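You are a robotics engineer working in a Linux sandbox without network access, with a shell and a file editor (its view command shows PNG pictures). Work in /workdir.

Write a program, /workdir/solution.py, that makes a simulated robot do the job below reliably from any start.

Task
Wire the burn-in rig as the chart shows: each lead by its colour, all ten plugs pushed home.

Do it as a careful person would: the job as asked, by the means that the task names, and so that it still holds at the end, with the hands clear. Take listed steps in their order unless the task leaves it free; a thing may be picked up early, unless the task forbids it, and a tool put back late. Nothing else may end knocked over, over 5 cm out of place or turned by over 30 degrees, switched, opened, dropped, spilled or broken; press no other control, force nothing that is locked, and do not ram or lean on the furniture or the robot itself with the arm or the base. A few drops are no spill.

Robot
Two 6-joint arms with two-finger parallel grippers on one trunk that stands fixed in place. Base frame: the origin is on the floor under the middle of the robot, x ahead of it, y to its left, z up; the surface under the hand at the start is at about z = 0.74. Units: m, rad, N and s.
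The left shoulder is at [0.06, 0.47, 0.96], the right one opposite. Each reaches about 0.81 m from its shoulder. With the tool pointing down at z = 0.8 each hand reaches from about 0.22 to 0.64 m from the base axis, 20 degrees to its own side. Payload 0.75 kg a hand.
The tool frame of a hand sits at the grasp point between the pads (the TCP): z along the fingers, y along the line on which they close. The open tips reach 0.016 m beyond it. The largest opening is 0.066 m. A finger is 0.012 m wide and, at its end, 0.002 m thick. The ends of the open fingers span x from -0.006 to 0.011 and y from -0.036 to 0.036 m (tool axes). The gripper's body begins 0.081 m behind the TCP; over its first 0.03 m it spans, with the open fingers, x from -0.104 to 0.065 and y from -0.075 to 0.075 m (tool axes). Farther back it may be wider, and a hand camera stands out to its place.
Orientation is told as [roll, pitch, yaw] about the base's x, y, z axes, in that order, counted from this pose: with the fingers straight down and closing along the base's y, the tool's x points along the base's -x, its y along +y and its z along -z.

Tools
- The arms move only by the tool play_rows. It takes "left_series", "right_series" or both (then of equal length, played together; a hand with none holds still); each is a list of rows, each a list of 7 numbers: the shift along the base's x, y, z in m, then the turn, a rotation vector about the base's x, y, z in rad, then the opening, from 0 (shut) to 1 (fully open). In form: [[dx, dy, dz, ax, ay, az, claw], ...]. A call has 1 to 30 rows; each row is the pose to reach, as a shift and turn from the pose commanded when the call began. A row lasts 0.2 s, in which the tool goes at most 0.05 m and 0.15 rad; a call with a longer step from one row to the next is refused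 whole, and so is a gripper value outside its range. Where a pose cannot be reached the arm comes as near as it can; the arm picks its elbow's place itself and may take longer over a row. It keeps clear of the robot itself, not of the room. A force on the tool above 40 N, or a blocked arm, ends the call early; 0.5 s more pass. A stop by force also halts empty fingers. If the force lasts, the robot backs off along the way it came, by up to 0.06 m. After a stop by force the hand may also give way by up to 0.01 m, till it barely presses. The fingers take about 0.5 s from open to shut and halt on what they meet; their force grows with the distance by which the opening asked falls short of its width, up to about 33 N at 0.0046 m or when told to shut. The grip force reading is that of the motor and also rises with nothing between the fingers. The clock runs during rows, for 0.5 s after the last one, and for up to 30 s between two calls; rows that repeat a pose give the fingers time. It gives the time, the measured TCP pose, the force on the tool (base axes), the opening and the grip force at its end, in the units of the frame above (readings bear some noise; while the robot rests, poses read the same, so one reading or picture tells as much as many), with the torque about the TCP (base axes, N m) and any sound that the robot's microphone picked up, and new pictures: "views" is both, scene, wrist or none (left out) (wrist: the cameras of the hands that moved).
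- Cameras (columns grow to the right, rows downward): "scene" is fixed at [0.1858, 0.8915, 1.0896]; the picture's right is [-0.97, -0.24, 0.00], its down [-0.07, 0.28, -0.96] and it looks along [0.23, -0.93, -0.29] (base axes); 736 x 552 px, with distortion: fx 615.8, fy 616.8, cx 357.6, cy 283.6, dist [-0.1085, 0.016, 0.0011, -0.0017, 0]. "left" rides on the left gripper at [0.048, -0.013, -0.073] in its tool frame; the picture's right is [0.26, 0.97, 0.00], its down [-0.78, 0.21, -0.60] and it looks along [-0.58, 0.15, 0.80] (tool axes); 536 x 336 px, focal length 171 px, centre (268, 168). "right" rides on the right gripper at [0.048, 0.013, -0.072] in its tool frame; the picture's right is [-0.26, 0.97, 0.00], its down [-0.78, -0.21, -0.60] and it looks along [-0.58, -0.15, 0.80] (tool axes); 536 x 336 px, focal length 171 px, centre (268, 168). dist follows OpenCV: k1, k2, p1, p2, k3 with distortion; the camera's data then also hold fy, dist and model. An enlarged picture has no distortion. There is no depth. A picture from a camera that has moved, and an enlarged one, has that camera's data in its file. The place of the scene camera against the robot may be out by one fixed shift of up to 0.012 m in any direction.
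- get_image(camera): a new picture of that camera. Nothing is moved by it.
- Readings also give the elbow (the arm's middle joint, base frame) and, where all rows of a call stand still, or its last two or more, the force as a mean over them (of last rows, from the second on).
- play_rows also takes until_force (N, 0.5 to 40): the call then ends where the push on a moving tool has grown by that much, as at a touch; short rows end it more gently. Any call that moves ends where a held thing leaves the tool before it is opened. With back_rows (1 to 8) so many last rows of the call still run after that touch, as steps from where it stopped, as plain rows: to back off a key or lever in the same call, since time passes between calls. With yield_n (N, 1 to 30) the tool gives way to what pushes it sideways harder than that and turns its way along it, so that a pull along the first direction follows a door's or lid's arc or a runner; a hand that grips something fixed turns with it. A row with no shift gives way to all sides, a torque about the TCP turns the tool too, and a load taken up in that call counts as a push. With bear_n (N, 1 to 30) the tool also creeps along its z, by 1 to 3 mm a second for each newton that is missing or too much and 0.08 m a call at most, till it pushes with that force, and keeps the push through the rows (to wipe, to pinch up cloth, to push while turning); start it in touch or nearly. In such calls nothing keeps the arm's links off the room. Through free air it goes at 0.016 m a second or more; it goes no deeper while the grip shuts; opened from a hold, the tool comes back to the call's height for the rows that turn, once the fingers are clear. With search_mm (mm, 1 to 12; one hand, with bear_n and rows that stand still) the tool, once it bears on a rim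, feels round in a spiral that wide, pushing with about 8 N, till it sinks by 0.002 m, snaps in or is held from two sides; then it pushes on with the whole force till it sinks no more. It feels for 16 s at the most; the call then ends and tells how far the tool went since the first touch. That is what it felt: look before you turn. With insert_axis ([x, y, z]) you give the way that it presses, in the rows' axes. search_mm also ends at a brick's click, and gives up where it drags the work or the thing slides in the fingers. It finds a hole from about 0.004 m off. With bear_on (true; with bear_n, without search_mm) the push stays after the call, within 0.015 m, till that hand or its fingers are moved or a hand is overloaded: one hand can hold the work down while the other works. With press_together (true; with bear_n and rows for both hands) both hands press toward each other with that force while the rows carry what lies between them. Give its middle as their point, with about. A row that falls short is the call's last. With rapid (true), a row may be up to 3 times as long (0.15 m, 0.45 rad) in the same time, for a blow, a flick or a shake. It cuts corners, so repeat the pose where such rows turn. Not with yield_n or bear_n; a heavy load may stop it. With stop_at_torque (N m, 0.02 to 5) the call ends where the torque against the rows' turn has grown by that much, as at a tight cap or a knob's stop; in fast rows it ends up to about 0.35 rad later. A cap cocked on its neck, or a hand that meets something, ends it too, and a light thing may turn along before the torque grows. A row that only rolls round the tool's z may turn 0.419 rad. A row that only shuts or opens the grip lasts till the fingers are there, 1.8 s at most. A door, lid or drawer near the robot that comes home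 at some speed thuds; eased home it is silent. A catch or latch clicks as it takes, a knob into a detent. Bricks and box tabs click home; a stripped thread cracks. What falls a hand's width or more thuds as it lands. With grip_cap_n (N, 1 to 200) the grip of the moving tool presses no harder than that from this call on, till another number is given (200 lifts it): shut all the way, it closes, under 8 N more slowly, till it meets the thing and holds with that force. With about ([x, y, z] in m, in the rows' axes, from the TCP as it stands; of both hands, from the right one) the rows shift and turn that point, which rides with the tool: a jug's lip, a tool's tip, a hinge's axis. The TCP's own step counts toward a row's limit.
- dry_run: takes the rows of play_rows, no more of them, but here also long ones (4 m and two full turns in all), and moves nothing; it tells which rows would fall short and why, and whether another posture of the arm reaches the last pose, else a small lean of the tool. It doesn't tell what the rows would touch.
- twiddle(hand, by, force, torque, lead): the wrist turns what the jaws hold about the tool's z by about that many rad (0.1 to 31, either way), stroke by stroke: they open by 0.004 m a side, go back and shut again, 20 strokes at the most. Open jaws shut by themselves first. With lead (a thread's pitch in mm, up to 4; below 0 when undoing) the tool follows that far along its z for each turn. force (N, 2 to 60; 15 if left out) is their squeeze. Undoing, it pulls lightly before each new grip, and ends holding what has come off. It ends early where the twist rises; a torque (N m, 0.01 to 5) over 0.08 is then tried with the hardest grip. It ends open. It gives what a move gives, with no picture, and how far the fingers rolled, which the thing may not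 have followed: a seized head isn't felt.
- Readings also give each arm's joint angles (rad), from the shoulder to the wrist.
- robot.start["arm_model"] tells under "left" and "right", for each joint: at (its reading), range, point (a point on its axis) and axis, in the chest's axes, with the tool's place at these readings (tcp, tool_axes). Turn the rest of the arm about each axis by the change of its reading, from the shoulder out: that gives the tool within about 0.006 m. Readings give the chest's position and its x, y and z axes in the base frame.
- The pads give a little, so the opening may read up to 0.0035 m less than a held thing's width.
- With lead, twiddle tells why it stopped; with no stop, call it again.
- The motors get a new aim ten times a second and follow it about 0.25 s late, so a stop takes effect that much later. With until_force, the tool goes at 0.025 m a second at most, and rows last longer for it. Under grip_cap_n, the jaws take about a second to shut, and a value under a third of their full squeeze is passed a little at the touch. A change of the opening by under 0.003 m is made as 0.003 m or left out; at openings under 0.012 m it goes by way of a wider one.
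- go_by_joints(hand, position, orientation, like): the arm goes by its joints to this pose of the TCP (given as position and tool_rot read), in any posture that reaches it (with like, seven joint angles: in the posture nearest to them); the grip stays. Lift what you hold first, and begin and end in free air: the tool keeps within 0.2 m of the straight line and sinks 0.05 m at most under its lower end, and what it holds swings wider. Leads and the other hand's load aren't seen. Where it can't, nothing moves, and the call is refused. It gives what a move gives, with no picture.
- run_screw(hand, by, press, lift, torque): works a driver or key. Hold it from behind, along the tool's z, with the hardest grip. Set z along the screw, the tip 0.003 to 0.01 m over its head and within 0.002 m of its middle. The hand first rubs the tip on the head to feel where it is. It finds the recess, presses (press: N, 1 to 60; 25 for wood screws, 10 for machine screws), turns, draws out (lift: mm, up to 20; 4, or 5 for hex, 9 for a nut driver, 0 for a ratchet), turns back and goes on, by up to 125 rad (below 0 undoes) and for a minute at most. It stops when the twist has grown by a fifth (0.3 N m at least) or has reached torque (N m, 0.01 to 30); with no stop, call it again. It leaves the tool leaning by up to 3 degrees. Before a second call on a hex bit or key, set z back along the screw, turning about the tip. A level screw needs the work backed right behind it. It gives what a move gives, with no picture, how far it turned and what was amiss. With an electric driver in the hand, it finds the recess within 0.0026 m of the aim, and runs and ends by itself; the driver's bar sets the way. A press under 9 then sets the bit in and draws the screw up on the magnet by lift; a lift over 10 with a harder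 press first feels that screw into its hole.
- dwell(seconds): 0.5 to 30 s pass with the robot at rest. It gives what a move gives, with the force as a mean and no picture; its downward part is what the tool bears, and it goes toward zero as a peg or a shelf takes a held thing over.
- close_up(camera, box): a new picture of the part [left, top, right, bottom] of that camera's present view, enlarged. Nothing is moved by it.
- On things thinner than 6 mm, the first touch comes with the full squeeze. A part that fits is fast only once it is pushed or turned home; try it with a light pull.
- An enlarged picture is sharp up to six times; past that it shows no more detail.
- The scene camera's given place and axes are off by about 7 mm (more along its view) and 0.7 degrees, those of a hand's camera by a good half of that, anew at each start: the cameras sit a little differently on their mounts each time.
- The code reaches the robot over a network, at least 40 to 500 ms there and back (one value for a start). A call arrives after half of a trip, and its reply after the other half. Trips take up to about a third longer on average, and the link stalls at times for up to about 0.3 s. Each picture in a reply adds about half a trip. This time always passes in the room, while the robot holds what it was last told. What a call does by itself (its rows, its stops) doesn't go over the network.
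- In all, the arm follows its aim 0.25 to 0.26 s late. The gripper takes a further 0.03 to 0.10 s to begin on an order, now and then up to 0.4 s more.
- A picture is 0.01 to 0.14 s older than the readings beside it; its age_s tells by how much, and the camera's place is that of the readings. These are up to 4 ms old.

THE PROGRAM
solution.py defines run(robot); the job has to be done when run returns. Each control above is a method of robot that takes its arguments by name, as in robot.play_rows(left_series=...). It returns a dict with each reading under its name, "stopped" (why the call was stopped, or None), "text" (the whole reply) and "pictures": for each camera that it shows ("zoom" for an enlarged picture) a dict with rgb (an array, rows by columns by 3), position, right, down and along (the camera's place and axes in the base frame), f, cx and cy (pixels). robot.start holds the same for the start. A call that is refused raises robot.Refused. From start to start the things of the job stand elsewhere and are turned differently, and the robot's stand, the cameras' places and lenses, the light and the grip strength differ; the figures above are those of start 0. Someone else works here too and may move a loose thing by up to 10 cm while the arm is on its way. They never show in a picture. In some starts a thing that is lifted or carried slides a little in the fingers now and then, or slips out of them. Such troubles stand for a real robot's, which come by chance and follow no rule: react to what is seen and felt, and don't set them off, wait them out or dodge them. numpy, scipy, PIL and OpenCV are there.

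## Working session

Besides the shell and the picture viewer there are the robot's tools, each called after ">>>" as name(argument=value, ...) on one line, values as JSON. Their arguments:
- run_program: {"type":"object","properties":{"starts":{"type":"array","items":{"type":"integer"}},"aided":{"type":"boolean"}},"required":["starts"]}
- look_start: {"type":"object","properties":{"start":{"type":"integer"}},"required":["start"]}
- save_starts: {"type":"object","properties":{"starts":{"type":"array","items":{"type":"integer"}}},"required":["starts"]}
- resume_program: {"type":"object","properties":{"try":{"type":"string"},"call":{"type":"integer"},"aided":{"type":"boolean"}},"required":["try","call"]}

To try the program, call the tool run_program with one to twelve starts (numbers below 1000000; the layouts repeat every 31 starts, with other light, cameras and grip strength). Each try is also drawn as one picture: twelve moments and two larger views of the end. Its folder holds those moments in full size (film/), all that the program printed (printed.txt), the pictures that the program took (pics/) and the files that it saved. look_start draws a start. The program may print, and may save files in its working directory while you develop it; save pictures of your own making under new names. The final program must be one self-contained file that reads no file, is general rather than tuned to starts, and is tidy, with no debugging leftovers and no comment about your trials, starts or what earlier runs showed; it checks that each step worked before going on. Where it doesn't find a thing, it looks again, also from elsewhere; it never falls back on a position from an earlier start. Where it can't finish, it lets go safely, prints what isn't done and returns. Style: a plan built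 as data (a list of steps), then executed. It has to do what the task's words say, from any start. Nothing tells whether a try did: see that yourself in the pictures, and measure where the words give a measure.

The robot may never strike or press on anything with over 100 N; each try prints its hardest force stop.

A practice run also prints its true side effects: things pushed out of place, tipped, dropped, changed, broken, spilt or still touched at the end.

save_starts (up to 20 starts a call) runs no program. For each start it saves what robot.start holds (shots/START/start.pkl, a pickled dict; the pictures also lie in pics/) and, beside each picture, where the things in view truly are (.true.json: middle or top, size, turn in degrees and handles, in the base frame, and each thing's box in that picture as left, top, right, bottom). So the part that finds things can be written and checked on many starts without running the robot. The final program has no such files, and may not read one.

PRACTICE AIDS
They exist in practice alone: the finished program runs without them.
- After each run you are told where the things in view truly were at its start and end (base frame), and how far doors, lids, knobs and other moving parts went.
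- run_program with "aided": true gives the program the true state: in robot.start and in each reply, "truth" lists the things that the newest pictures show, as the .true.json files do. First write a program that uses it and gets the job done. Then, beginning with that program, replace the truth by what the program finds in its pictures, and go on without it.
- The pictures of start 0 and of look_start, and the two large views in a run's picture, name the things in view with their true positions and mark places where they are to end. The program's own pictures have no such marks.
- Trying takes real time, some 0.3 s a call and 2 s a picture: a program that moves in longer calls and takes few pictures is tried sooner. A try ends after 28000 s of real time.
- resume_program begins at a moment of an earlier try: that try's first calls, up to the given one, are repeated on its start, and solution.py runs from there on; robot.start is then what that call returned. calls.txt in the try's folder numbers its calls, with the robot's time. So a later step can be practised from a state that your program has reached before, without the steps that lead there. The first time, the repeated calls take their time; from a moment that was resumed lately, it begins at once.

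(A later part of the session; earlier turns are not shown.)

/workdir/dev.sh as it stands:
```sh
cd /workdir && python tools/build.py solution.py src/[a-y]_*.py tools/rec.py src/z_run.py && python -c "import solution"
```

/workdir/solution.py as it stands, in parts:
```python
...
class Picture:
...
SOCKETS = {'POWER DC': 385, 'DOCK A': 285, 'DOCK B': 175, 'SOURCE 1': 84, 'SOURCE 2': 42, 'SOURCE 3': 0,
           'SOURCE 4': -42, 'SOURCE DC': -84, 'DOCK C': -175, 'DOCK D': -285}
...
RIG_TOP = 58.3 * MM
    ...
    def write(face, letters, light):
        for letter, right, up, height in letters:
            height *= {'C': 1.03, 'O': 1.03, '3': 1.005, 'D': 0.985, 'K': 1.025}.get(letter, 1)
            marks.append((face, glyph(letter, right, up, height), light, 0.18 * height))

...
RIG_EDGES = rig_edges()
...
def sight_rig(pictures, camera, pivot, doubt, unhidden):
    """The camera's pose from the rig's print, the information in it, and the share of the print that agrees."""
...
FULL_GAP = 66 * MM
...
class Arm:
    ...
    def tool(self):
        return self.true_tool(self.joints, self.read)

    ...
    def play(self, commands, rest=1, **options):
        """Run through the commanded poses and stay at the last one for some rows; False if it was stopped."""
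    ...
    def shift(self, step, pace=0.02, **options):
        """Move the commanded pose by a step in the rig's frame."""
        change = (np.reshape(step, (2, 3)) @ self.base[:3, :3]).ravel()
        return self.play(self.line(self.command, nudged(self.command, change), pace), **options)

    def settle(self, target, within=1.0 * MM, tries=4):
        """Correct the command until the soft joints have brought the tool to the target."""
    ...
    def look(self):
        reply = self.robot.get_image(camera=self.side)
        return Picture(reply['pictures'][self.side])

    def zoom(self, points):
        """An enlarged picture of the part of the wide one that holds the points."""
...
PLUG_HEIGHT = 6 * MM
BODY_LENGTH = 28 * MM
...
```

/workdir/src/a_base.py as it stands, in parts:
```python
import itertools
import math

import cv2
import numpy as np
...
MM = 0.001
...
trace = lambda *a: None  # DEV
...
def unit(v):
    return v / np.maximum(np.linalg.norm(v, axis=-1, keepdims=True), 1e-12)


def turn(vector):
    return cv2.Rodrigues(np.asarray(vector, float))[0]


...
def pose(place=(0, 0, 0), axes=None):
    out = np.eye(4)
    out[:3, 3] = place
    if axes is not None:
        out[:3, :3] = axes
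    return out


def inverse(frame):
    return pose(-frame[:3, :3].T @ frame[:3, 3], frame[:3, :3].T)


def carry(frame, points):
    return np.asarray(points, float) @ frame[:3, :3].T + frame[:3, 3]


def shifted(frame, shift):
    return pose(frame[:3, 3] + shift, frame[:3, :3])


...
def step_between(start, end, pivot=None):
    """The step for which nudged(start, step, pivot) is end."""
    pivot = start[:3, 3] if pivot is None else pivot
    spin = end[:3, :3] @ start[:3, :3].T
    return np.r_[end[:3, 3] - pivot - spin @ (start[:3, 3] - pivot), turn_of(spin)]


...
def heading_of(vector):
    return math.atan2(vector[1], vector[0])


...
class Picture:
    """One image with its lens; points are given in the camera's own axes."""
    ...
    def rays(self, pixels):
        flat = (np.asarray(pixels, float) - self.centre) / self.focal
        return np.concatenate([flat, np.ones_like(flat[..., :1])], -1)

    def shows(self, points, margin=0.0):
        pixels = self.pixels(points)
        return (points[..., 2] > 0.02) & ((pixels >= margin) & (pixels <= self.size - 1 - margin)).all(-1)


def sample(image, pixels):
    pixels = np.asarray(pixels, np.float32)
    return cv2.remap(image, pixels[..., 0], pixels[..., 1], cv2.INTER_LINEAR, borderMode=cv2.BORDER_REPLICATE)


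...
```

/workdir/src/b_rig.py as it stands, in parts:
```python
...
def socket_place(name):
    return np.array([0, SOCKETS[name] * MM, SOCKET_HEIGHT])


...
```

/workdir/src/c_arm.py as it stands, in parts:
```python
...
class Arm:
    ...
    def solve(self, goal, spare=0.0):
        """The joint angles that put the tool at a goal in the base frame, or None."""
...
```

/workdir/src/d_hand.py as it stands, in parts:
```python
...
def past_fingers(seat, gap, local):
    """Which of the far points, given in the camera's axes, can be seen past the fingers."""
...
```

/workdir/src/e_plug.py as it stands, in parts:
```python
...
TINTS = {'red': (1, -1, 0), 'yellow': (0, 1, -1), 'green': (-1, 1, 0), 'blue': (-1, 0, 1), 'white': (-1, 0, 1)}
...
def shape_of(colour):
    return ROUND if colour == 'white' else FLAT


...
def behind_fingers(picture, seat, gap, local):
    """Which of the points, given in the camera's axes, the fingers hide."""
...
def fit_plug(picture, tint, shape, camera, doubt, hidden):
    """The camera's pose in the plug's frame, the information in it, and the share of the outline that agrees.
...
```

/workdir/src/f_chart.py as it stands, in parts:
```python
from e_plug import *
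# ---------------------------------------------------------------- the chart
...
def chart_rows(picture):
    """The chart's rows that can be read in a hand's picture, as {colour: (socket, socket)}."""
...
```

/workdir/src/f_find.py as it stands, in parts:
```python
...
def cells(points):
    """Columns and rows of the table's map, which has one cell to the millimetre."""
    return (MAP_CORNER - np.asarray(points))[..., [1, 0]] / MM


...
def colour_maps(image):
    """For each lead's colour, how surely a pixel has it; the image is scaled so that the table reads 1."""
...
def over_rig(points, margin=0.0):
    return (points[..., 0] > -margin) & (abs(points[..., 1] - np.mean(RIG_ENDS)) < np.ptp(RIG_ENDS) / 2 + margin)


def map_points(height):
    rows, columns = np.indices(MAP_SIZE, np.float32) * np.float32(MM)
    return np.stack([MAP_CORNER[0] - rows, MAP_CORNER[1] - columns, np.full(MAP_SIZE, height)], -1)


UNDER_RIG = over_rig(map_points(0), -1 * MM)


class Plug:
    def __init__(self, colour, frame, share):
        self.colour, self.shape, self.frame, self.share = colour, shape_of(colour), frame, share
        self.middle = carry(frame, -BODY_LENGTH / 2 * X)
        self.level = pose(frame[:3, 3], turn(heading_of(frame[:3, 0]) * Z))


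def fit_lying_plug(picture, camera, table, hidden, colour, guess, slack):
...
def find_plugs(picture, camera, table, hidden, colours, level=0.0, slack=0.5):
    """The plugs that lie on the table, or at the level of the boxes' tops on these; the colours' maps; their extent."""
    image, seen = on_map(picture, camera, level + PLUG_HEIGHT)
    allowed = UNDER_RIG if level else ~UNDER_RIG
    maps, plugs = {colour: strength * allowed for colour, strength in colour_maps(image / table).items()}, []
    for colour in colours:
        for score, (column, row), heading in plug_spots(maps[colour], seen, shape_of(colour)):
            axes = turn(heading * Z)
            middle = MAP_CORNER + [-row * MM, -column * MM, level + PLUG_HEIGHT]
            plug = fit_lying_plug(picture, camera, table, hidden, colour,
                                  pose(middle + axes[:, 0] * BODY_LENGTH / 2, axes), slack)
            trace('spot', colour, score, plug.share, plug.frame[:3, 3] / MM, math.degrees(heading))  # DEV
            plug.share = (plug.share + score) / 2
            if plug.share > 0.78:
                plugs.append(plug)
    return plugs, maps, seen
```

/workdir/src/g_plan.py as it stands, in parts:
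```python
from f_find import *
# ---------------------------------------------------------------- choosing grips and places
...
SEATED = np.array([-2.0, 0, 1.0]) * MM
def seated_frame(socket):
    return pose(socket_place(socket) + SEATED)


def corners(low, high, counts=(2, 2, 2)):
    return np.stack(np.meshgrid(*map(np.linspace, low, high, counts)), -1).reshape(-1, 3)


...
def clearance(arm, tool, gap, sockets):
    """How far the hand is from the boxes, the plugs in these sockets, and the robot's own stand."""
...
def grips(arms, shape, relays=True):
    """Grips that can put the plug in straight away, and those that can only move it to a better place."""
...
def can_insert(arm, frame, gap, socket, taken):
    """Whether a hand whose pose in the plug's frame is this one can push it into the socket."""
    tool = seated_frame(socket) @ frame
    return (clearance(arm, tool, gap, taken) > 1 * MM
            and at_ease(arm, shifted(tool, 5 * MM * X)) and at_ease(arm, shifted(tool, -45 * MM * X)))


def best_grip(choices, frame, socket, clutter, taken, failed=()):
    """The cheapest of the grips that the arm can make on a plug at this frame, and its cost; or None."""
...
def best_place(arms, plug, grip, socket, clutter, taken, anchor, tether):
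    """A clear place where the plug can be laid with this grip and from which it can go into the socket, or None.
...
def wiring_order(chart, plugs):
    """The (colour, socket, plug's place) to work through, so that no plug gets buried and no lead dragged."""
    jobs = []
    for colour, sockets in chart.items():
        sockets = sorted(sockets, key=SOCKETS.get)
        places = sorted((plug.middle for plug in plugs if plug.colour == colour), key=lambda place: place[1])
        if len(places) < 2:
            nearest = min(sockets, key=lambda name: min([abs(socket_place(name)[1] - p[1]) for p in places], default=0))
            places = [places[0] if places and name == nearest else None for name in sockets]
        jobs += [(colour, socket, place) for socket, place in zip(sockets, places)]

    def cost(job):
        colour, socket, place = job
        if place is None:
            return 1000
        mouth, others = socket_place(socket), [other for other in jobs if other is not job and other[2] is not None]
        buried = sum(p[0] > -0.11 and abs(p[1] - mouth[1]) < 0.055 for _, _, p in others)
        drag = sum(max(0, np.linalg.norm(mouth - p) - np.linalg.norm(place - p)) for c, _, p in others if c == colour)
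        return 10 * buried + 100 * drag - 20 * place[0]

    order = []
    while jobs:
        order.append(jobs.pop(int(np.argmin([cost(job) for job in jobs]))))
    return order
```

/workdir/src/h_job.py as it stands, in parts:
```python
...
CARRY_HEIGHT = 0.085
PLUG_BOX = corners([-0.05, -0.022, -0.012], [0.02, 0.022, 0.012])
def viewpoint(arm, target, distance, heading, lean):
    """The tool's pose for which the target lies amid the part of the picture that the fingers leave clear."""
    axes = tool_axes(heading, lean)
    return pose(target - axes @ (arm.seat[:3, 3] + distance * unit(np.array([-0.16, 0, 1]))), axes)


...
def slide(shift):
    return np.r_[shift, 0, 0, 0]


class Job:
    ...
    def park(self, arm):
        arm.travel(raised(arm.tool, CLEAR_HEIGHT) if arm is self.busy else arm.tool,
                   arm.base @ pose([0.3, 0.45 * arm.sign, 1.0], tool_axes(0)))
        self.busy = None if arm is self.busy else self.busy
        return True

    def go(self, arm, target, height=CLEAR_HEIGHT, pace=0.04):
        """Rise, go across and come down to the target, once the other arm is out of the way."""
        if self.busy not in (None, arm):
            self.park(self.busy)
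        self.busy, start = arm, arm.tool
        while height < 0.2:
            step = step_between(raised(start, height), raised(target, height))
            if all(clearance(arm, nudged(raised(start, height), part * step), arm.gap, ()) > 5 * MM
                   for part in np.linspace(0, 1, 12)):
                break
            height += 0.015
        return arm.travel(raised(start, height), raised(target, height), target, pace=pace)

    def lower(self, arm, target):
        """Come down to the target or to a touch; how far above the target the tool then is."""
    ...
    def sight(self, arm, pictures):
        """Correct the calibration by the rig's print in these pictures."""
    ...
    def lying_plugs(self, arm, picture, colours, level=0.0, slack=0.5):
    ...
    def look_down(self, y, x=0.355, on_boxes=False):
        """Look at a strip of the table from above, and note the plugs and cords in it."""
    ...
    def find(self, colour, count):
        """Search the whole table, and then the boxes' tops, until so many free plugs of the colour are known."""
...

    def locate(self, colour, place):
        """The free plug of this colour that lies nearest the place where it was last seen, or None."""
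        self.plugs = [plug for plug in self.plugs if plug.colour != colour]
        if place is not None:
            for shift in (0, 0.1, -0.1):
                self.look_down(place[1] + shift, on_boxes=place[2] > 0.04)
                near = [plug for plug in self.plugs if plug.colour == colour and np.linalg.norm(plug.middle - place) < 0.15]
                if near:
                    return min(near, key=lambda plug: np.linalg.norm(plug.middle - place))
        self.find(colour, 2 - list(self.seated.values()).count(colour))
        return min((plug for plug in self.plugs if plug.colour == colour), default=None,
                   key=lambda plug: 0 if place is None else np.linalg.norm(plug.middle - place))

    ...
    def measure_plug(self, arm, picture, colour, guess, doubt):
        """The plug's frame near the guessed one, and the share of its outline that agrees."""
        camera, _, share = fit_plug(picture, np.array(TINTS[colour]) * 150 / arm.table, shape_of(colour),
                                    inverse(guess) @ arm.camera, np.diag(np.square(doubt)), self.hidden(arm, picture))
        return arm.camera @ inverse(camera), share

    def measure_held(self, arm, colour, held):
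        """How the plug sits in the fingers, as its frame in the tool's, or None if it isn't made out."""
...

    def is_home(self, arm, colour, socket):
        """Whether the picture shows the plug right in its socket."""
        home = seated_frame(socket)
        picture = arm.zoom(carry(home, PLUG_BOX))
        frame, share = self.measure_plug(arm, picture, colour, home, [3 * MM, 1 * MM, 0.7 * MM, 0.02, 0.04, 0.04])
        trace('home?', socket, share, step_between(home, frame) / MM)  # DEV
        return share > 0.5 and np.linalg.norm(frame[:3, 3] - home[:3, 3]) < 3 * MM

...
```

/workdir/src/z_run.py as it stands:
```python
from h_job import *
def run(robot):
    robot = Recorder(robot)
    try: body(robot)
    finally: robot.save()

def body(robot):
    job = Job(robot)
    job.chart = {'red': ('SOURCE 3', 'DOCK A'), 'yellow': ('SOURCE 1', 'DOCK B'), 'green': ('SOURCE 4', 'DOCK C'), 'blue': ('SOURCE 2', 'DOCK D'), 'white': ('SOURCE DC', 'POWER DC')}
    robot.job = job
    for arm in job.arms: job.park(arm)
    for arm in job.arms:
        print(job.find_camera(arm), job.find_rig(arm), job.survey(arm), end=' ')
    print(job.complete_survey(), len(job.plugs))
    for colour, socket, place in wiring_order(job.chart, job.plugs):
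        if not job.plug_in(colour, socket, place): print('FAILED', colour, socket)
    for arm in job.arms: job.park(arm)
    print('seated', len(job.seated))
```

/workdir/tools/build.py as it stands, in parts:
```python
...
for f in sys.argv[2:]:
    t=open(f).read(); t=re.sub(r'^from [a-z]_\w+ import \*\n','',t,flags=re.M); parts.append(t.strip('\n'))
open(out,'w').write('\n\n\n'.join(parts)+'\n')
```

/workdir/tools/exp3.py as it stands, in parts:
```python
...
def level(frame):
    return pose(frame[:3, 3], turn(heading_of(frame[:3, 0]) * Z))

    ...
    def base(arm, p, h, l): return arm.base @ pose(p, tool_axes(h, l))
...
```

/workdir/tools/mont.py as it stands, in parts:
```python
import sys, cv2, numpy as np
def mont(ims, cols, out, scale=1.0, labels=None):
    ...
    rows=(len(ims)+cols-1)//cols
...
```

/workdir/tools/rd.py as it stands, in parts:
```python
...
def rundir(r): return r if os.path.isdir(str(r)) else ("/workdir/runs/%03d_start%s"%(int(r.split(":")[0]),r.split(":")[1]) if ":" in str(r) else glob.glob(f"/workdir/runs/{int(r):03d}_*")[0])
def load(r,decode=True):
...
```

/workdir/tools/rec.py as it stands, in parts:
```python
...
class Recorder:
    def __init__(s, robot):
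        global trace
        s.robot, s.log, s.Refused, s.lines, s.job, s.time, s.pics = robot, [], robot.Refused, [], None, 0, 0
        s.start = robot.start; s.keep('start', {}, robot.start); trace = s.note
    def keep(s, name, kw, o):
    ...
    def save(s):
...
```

View /workdir/v/t.png

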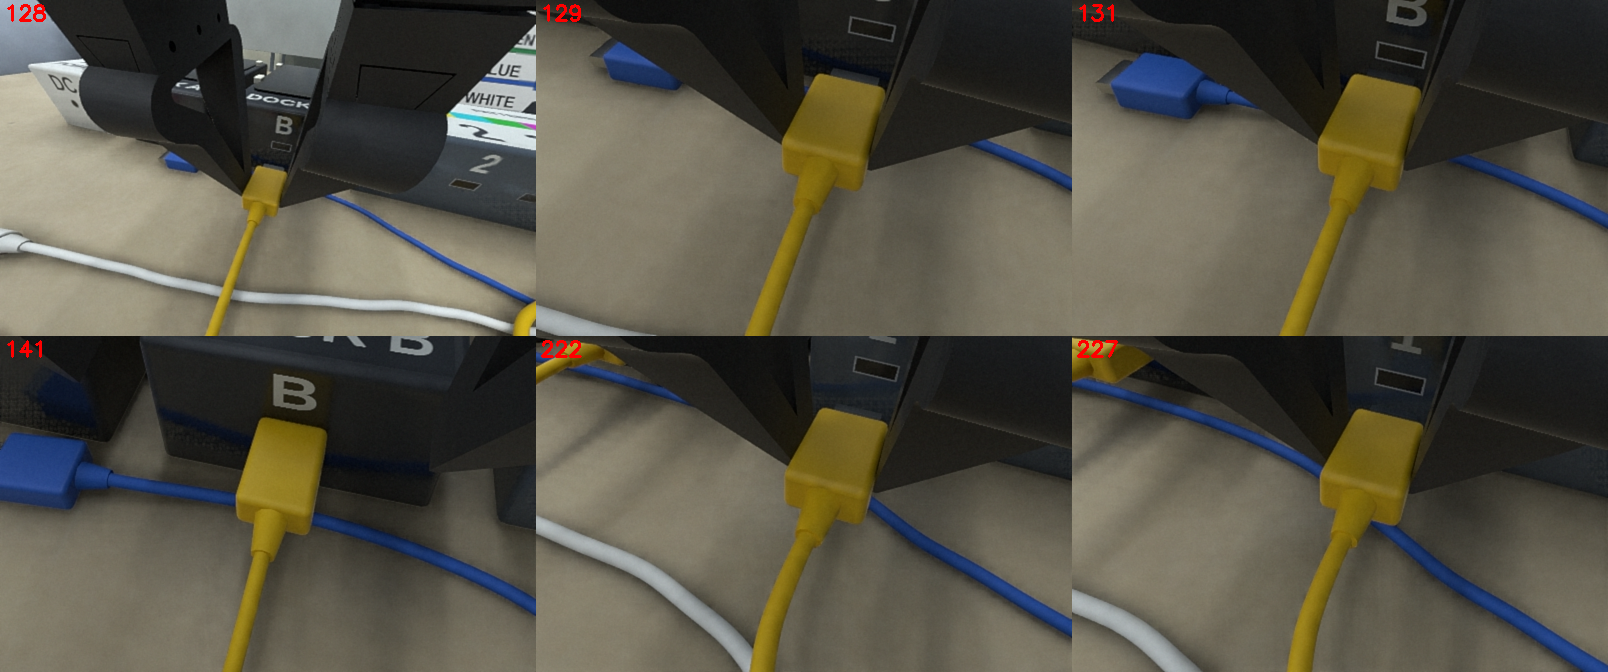

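```bash
cd /workdir/tools && cat > tri.py <<'EOF'
from rd import *
from g_plan import *
import re
r=sys.argv[1]; L=load(r); tr=open(rundir(r)+'/trace.txt').read()
COL={'SOURCE 3':'red','DOCK A':'red','SOURCE 1':'yellow','DOCK B':'yellow','SOURCE 4':'green','DOCK C':'green','SOURCE 2':'blue','DOCK D':'blue','SOURCE DC':'white','POWER DC':'white'}
for idx,sock in re.findall(r'#(\d+) SEATED (.*)',tr):
    c=COL[sock]; home=pose(socket_place(sock)); rays=[]
    for i in range(int(idx),len(L)):
        o=L[i][2]
        if 'state' not in o or L[i][0]!='close_up': continue
        st=o['state']; p=Picture(list(o['pictures'].values())[0]); cam=st['camera']
        loc=carry(inverse(cam),carry(home,corners([-0.04,-0.012,-0.006],[0,0.012,0.006])))
        if not p.shows(loc,3).all() or not past_fingers(st['seat'],st['gap'],loc).all(): continue
        fc,inf,share=fit_plug(p,np.array(TINTS[c])*150/st['table'],shape_of(c),inverse(seated_frame(sock))@cam,np.diag(np.square([3*MM,2*MM,3*MM,.03 if c!='white' else .001,.03,.05])),lambda l:behind_fingers(p,st['seat'],st['gap'],l))
        if share<0.8: continue
        f=cam@inverse(fc); m=carry(f,[-0.014,0,0]); d=m-cam[:3,3]; rays.append((cam[:3,3],unit(d),np.linalg.norm(d),i,m,p.focal))
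    if len(rays)<2: print(sock,len(rays)); continue
    A=sum((np.eye(3)-np.outer(d,d))/l**2 for _,d,l,*_ in rays); b=sum((np.eye(3)-np.outer(d,d))@o/l**2 for o,d,l,*_ in rays); m=np.linalg.solve(A,b)
    print(sock,(m+[0.014,0,0]-socket_place(sock))/MM,[ (i,round(l*1000),round(f),round((l-np.linalg.norm(m-o))*1000,1),round(np.linalg.norm(np.cross(m-o,d))*1000,1)) for o,d,l,i,_,f in rays][:6])
EOF
python tri.py 12:15 | sed 's/np.float64//g'
```

```text
DOCK B [-0.67  0.51  0.94] [(141, 157, 549, (-1.6), (0.1)), (528, 400, 475, (1.0), (0.3)), (549, 390, 470, (-0.2), (0.6))]
SOURCE 1 [ 0.82  0.37 -2.22] [(252, 154, 537, (-4.4), (0.0)), (441, 411, 484, (-4.4), (0.2))]
SOURCE DC [-0.99 -0.78 -1.28] [(309, 153, 539, (-5.3), (0.2)), (443, 400, 489, (-3.4), (0.8)), (584, 160, 510, (-4.6), (0.2))]
DOCK D [-1.26  0.2   1.34] [(343, 158, 521, (-1.4), (0.2)), (472, 412, 495, (2.6), (0.7)), (492, 397, 478, (1.6), (0.6))]
POWER DC [-2.25  0.03  2.79] [(380, 161, 544, (-0.5), (0.0)), (382, 396, 472, (4.5), (0.2))]
DOCK A [-0.14  0.03 -0.08] [(409, 157, 523, (-3.1), (0.0)), (526, 404, 474, (1.8), (0.1))]
SOURCE 3 [-2.21 -1.29  1.57] [(470, 151, 535, (-0.0), (0.1)), (584, 153, 510, (-0.4), (0.1))]
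DOCK C 1
SOURCE 4 1
```

```bash
cd /workdir && git init -q 2>/dev/null; mv src/f_chart.py src/fb_chart.py && python - <<'EOF'
import re
def sub(path, old, new):
    t=open(path).read(); assert t.count(old)==1,(path,old,t.count(old)); open(path,'w').write(t.replace(old,new))
sub('src/fb_chart.py','from e_plug import *','from f_find import *')
sub('src/g_plan.py','from f_find import *','from fb_chart import *')
sub('src/f_find.py','''UNDER_RIG = over_rig(map_points(0), -1 * MM)
''','''UNDER_RIG = over_rig(map_points(0), -1 * MM)
DOCK_TOPS = UNDER_RIG & (abs(abs(map_points(0)[..., 1]) - 0.23) < 0.11)
''')
sub('src/f_find.py','''    allowed = UNDER_RIG if level else ~UNDER_RIG
    maps, plugs = {colour: strength * allowed for colour, strength in colour_maps(image / table).items()}, []
''','''    maps, plugs = colour_maps(image / table), []
    for colour, strength in maps.items():
        strength *= ~UNDER_RIG if not level else DOCK_TOPS if colour == 'white' else UNDER_RIG & ~ON_COLOUR_BAR
''')
sub('src/f_find.py','''DOCK_TOPS =''','''ON_COLOUR_BAR = (abs(map_points(0) - [0.058, 0, 0]) < [0.014, 0.1, 1]).all(2)
DOCK_TOPS =''')
t=open('src/h_job.py').read()
a=t.index('    def is_home(')
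t=t[:a]+'''    def at_socket(self, colour, socket):
        """Look at a socket from above; the plug that sticks in it, or None."""
        home, across = seated_frame(socket), carry(inverse(self.arms[0].base), socket_place(socket))[1]
        arm = self.busy if self.busy and abs(across) < 0.05 else self.arms[int(across < 0)]
        arm.opening = FULL_GAP
        for lean in (0.1, 0.4):
            self.go(arm, viewpoint(arm, carry(home, -BODY_LENGTH / 2 * X), 0.2, 0, lean), 0.12)
            picture = arm.zoom(carry(home, PLUG_BOX))
            fits = [self.measure_plug(arm, picture, colour, shifted(home, -out * X), [2 * MM, MM, MM, 0.03, 0.06, 0.06])
                    for out in (0, 5 * MM)]
            frame, share = max(fits, key=lambda fit: fit[1])
            trace('at socket', socket, share, step_between(home, frame) / MM)  # DEV
            if share > 0.65 and (abs(frame[:3, 3] - home[:3, 3]) < [10 * MM, 3 * MM, 5 * MM]).all():
                return Plug(colour, frame, share)
        return None

    def check(self, colour, socket):
        """Whether the plug that snapped into this socket is still home."""
        plug = self.at_socket(colour, socket) if socket in self.seated else None
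        if plug is None or plug.frame[0, 3] < SEATED[0] - 2.5 * MM:
            self.seated.pop(socket, None)
        return socket in self.seated

    # ------------------------------------------------------------ the chart

    def read_chart(self, arm):
        """Read the chart from one place after another until its rows name every socket once."""
        votes = {colour: collections.Counter() for colour in TINTS}
        arm.opening = FULL_GAP
        for (distance, lean), y in itertools.product(((0.5, 0.85), (0.44, 0.72), (0.5, 1.0)), (-0.03, 0.07, -0.13, 0.17, -0.23)):
            middle = np.array([0.32, y, 0.115])
            self.go(arm, viewpoint(arm, middle, distance, -0.3 * arm.sign, lean), 0)
            for colour, sockets in chart_rows(arm.zoom(middle + corners([-0.1, -0.22, -0.12], [0.1, 0.22, 0.12]))).items():
                votes[colour][sockets] += 1
            rows = {colour: count.most_common(1)[0][0] for colour, count in votes.items() if count}
            trace('chart', len(rows))  # DEV
            if sorted(sum(rows.values(), ())) == sorted(SOCKETS):
                self.chart = rows
                return True
        return False

    # ------------------------------------------------------------ handling plugs

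    def holds(self, arm, width):
        return 0.55 * width - 1 * MM < arm.gap < width + 1 * MM

    def let_go(self, arm, opening):
        arm.grip(opening)
        arm.shift(slide(0.03 * unit(Z - arm.tool[:3, 2] * [0.5, 0.5, 0])))
        self.fresh[:] = False

    def look_closely(self, plug, grip):
        """Hover over the lying plug, turned for the grip, and see it anew; None if it is no longer there."""
        arm, axes = grip.arm, (plug.level @ grip.frame)[:3, :3]
        hover = pose(plug.middle + 0.085 * Z - 0.04 * axes[:, 2] * [1, 1, 0], axes)
        while clearance(arm, hover, FULL_GAP, self.seated) < 8 * MM and hover[2, 3] < 0.2:
            hover = shifted(hover, 0.01 * Z)
        arm.opening = FULL_GAP
        if not self.go(arm, hover):
            return None
        picture = arm.zoom(carry(plug.level, PLUG_BOX * [1.5, 2, 1]))
        found = self.lying_plugs(arm, picture, [plug.colour], RIG_TOP * plug.on_box, 2.0)[0]
        return next((seen for seen in found if np.linalg.norm(seen.middle - plug.middle) < 12 * MM
                     and seen.frame[:3, 0] @ plug.frame[:3, 0] > 0.95), None)

    def pick(self, plug, grip, floor):
        """Take the plug with the finger tips at this height; its frame in the tool's, or None."""
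        arm, target = grip.arm, shifted(plug.level, (floor + PLUG_HEIGHT - plug.level[2, 3]) * Z) @ grip.frame
        arm.opening = grip.opening
        self.go(arm, shifted(target, 0.022 * Z), target[2, 3] + 0.06, 0.02)
        above = self.lower(arm, target)
        trace('lowered', step_between(target, arm.tool) / MM)  # DEV
        if above < 9 * MM:
            held = inverse(arm.tool) @ plug.frame
            arm.grip(0)
            trace('gripped', arm.gap / MM)  # DEV
            if self.holds(arm, grip.width):
                nose = unit(held[:3, 0] * [1, 0, 1])
                side = Y * np.sign(held[1, 1])
                return pose(held[:3, 3] * [1, 0, 1], np.c_[nose, side, np.cross(nose, side)])
        self.let_go(arm, grip.opening)
        return None

    def lay_down(self, grip, frame):
        """Lay the held plug on the table at this frame; about where it then lies, also if it slips on the way."""
        arm, target = grip.arm, shifted(frame @ grip.frame, 1 * MM * Z)
        if self.holds(arm, grip.width) and self.go(arm, shifted(target, 0.022 * Z), CARRY_HEIGHT, 0.02):
            self.lower(arm, target)
        trace('laid', arm.gap / MM, step_between(target, arm.tool) / MM)  # DEV
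        place = carry(arm.tool @ inverse(grip.frame), -BODY_LENGTH / 2 * X) * [1, 1, 0]
        self.let_go(arm, grip.opening)
        return place

    def press(self, arm, force, width):
        """Feel the plug into the socket and push; whether it snapped home."""
        arm.play([arm.command], rest=2, bear_n=force, search_mm=width, insert_axis=[*map(float, arm.base[0, :3])])
        trace('press', force, width, str(arm.reply['stopped'])[28:50], arm.reply.get('heard'), arm.force, arm.gap / MM, re.findall('first touch: (.*)', arm.reply['text']))  # DEV
        return 'snap' in str(arm.reply.get('heard'))

    def probe(self, arm, colour, held, home, tag):  # DEV
        pivot, wide = arm.tool[:3, 3], arm.look()  # DEV
        unhidden = past_fingers(arm.seat, arm.gap, carry(inverse(arm.camera), RIG_EDGES[0]))  # DEV
        camera, _, share = sight_rig([wide], arm.camera, pivot, np.diag(np.square([0.002] * 3 + [0.02] * 3)), unhidden)  # DEV
        now = self.measure_held(arm, colour, held)  # DEV
        if now is not None: trace('PROBE', tag, share, 'flex', step_between(arm.camera, camera, pivot) / MM, 'plug', step_between(home, camera @ inverse(arm.seat) @ now) / MM)  # DEV

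    def insert(self, grip, colour, socket, held):
        """Carry the held plug to the socket and push it home; whether it snapped in."""
        arm, home, nose = grip.arm, seated_frame(socket), shape_of(colour).nose_length

        def before(distance, height=0.0):
            return shifted(home @ inverse(held), [-distance, 0, height])

        if not self.go(arm, before(0.045, 0.012), CARRY_HEIGHT, 0.025):
            return False
        for _ in range(4):
            for distance in (0.03, 0.018):
                self.sight(arm, [arm.look()])
                held = self.measure_held(arm, colour, held) if self.holds(arm, grip.width) else None
                if held is None or not can_insert(arm, inverse(held), grip.width + 6 * MM, socket, self.seated):
                    return False
                arm.settle(before(distance), 1.5 * MM)
            for distance in nose + np.array([6, 4, 2.5, 2]) * MM:
                arm.shift(0.9 * step_between(arm.tool, before(distance)))
            trace('before', arm.side, step_between(home, arm.tool @ held) / MM)  # DEV
            width = int(np.random.default_rng().choice([3, 6]))  # DEV
            if self.press(arm, 20, width):
                self.probe(arm, colour, held, home, 'in')  # DEV
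                return True
            trace('no snap', step_between(home, arm.tool @ held) / MM)  # DEV
            self.probe(arm, colour, held, home, 'out')  # DEV
            if (arm.tool @ held)[0, 3] > home[0, 3] - nose + 4 * MM and self.press(arm, 30, width):
                self.probe(arm, colour, held, home, 'in2')  # DEV
                return True
            arm.command = arm.read
            arm.shift(slide(-0.03 * X), 0.01)
        return False

    def place_for(self, plug, grip, socket, looks):
        """Where to lay a plug that can't go straight into its socket, with so many fresh looks at the place."""
        ends = [socket_place(name) for name, colour in self.seated.items() if colour == plug.colour]
        ends += [other.middle for other in self.plugs if other.colour == plug.colour and other is not plug]
        anchor = ends[0] if ends else plug.middle
        tether = max(0.3, np.linalg.norm(plug.middle - anchor), np.linalg.norm(socket_place(socket) - anchor) + 0.06)
        for left in range(looks, -1, -1):
            frame = best_place(self.arms, plug, grip, socket, self.clutter(plug.colour), self.seated, anchor, tether)
            if frame is None or not left or sample(np.uint8(self.fresh), cells(carry(frame, PLUG_BOX))[None]).all():
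                return frame
            self.look_down(frame[1, 3])

    def plug_in(self, colour, socket, place):
        """Bring the plug of this colour that was last seen at the place into the socket; whether it is home."""
        failed = []
        for _ in range(10):
            trace('TRY', colour, socket)  # DEV
            near = place is not None and np.linalg.norm(place[:2] - socket_place(socket)[:2] + [0.015, 0]) < 0.02
            sticking = self.at_socket(colour, socket) if near else None
            plug = sticking or self.locate(colour, place)
            if plug is None:
                return False
            place, clutter = plug.middle, self.clutter(colour) * (not sticking)
            grip, cost = best_grip(grips(self.arms, plug.shape, not sticking), plug.level, socket, clutter, self.seated, failed)
            if grip is None:
                trace('NO GRIP', plug.frame[:3, 3] / MM, math.degrees(heading_of(plug.frame[:3, 0])))  # DEV
                return False
            arm, spot = grip.arm, None if grip.direct else self.place_for(plug, grip, socket, 2)
            trace('GRIP', plug.frame[:3, 3] / MM, math.degrees(heading_of(plug.frame[:3, 0])), grip.info, cost, spot is not None and (spot[:3, 3] / MM, math.degrees(heading_of(spot[:3, 0]))))  # DEV
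            seen = sticking or (grip.direct or spot is not None) and self.look_closely(plug, grip)
            floor = plug.middle[2] - 8 * MM if sticking else RIG_TOP + 3 * MM if plug.on_box else -3 * MM
            held = self.pick(seen, grip, floor) if seen else None
            if held is None:
                trace('NOT PICKED', bool(seen))  # DEV
                failed.append(grip.kind)
                continue
            if sticking:
                arm.shift(slide(-0.03 * X), 0.01)
            if grip.direct and self.insert(grip, colour, socket, held):
                self.let_go(arm, grip.width + 8 * MM)
                self.seated[socket] = colour
                trace('SEATED', socket)  # DEV
                return True
            if grip.direct:
                trace('INSERT FAILED', arm.gap / MM)  # DEV
                spot = self.place_for(plug, grip, socket, 0) if self.holds(arm, grip.width) else None
            place, failed = self.lay_down(grip, plug.level if spot is None else spot), []
        return False
'''
open('src/h_job.py','w').write(t)
sub('src/f_find.py','''        self.level = pose(frame[:3, 3], turn(heading_of(frame[:3, 0]) * Z))
''','''        self.level = pose(frame[:3, 3], turn(heading_of(frame[:3, 0]) * Z))
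        self.on_box = self.middle[2] > 0.045
''')
sub('src/a_base.py','import itertools\n','import collections\nimport itertools\n')
sub('src/a_base.py','import math\n','import math\nimport re  # DEV\n')
open('src/z_run.py','w').write('''from h_job import *
# ---------------------------------------------------------------- the plan

Step = collections.namedtuple('Step', 'text action arguments vital')


def preparing_steps(job):
    steps = [Step(f'move the {arm.side} arm aside', job.park, (arm,), True) for arm in job.arms]
    for arm in job.arms:
        steps += [Step(f'find the {arm.side} camera on its hand', job.find_camera, (arm,), True),
                  Step(f'find the rig with the {arm.side} hand', job.find_rig, (arm,), True),
                  Step(f'look over the {arm.side} half of the table', job.survey, (arm,), True)]
    return steps + [Step('read the chart', job.read_chart, (job.arms[1],), True),
                    Step('find all plugs', job.complete_survey, (), False)]


def wiring_steps(job):
    """Put in the plugs that are not home, then look at every socket."""
    steps = [Step(f'plug the {colour} lead into {socket}', job.plug_in, (colour, socket, place), False)
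             for colour, socket, place in job.open_work()]
    colours = {socket: colour for colour, sockets in job.chart.items() for socket in sockets}
    return steps + [Step(f'see the {colours[socket]} plug home in {socket}', job.check, (colours[socket], socket), False)
                    for socket in SOCKETS]


def leaving_steps(job):
    return [Step(f'clear the {arm.side} hand', job.withdraw, (arm,), False) for arm in job.arms]


def execute(robot, steps):
    """Carry out the steps, up to the first vital one that fails; the texts of those that failed."""
    failures = []
    for step in steps:
        try:
            done = step.action(*step.arguments)
        except robot.Refused as refusal:
            print(f'Refused while trying to {step.text}: {refusal}')
            return failures + [step.text]
        if not done:
            trace('FAILED', step.text)  # DEV
            failures.append(step.text)
            if step.vital:
                break
    return failures


def run(robot):
    robot = Recorder(robot)  # DEV
    job = Job(robot)
    robot.job = job  # DEV
    failures = execute(robot, preparing_steps(job))
    for _ in range(3 if job.chart else 0):
        failures = execute(robot, wiring_steps(job))
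        if not failures:
            break
    failures += execute(robot, leaving_steps(job))
    for text in failures:
        print('Not done:', text)
    print(f'{len(job.seated)} of {len(SOCKETS)} plugs are home.')
''')
sub('src/h_job.py','''    def go(self''','''    def withdraw(self, arm):
        """Let go of anything that is still held, close to the table, and park."""
        if arm.opening == 0:
            if arm.gap > 1 * MM and arm.tool[0, 3] < -0.03:
                arm.shift(slide(-arm.tool[2, 3] * Z), 0.01, until_force=4)
            self.let_go(arm, min(FULL_GAP, arm.gap + 8 * MM))
        return self.park(arm)

    def go(self''')
sub('src/h_job.py','''    def locate(self''','''    def open_work(self):
        """The (colour, socket, plug's place) of the plugs that are not yet home, in the order of work."""
        if self.seated:
            for colour, sockets in self.chart.items():
                self.plugs = [plug for plug in self.plugs if plug.colour != colour]
                self.find(colour, sum(socket not in self.seated for socket in sockets))
        return wiring_order({colour: [socket for socket in sockets if socket not in self.seated]
                             for colour, sockets in self.chart.items()}, self.plugs)

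    def locate(self''')
sub('src/g_plan.py','''        if len(places) < 2:
''','''        if len(places) < len(sockets):
''')
open('tools/wrap.py','w').write('''_run = run
def run(robot):
    try: _run(robot)
    finally: Recorder.last.save()
''')
sub('tools/rec.py','''        global trace
''','''        global trace
        Recorder.last = s
''')
open('dev.sh','w').write('cd /workdir && python tools/build.py solution.py src/[a-y]*.py tools/rec.py src/z_run.py tools/wrap.py && python -c "import solution"\n')
sub('tools/build.py',r"^from [a-z]_\w+ import",r"^from [a-z]{1,2}_\w+ import")
EOF
ls src; LC_ALL=C; echo src/[a-y]*.py; sh dev.sh; grep -n "^# -----" solution.py
```

```text
a_base.py
b_rig.py
c_arm.py
d_hand.py
e_plug.py
f_find.py
fb_chart.py
g_plan.py
h_job.py
z_run.py
src/a_base.py src/b_rig.py src/c_arm.py src/d_hand.py src/e_plug.py src/f_find.py src/fb_chart.py src/g_plan.py src/h_job.py
16:# ---------------------------------------------------------------- poses
77:# ---------------------------------------------------------------- pictures
180:# ---------------------------------------------------------------- the rig and its print
386:# ---------------------------------------------------------------- arms
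621:# ---------------------------------------------------------------- the fingers in the picture
683:# ---------------------------------------------------------------- plugs
795:# ---------------------------------------------------------------- finding plugs and cords
923:# ---------------------------------------------------------------- the chart
1003:# ---------------------------------------------------------------- choosing grips and places
1160:# ---------------------------------------------------------------- the job
1611:# ---------------------------------------------------------------- the plan
```

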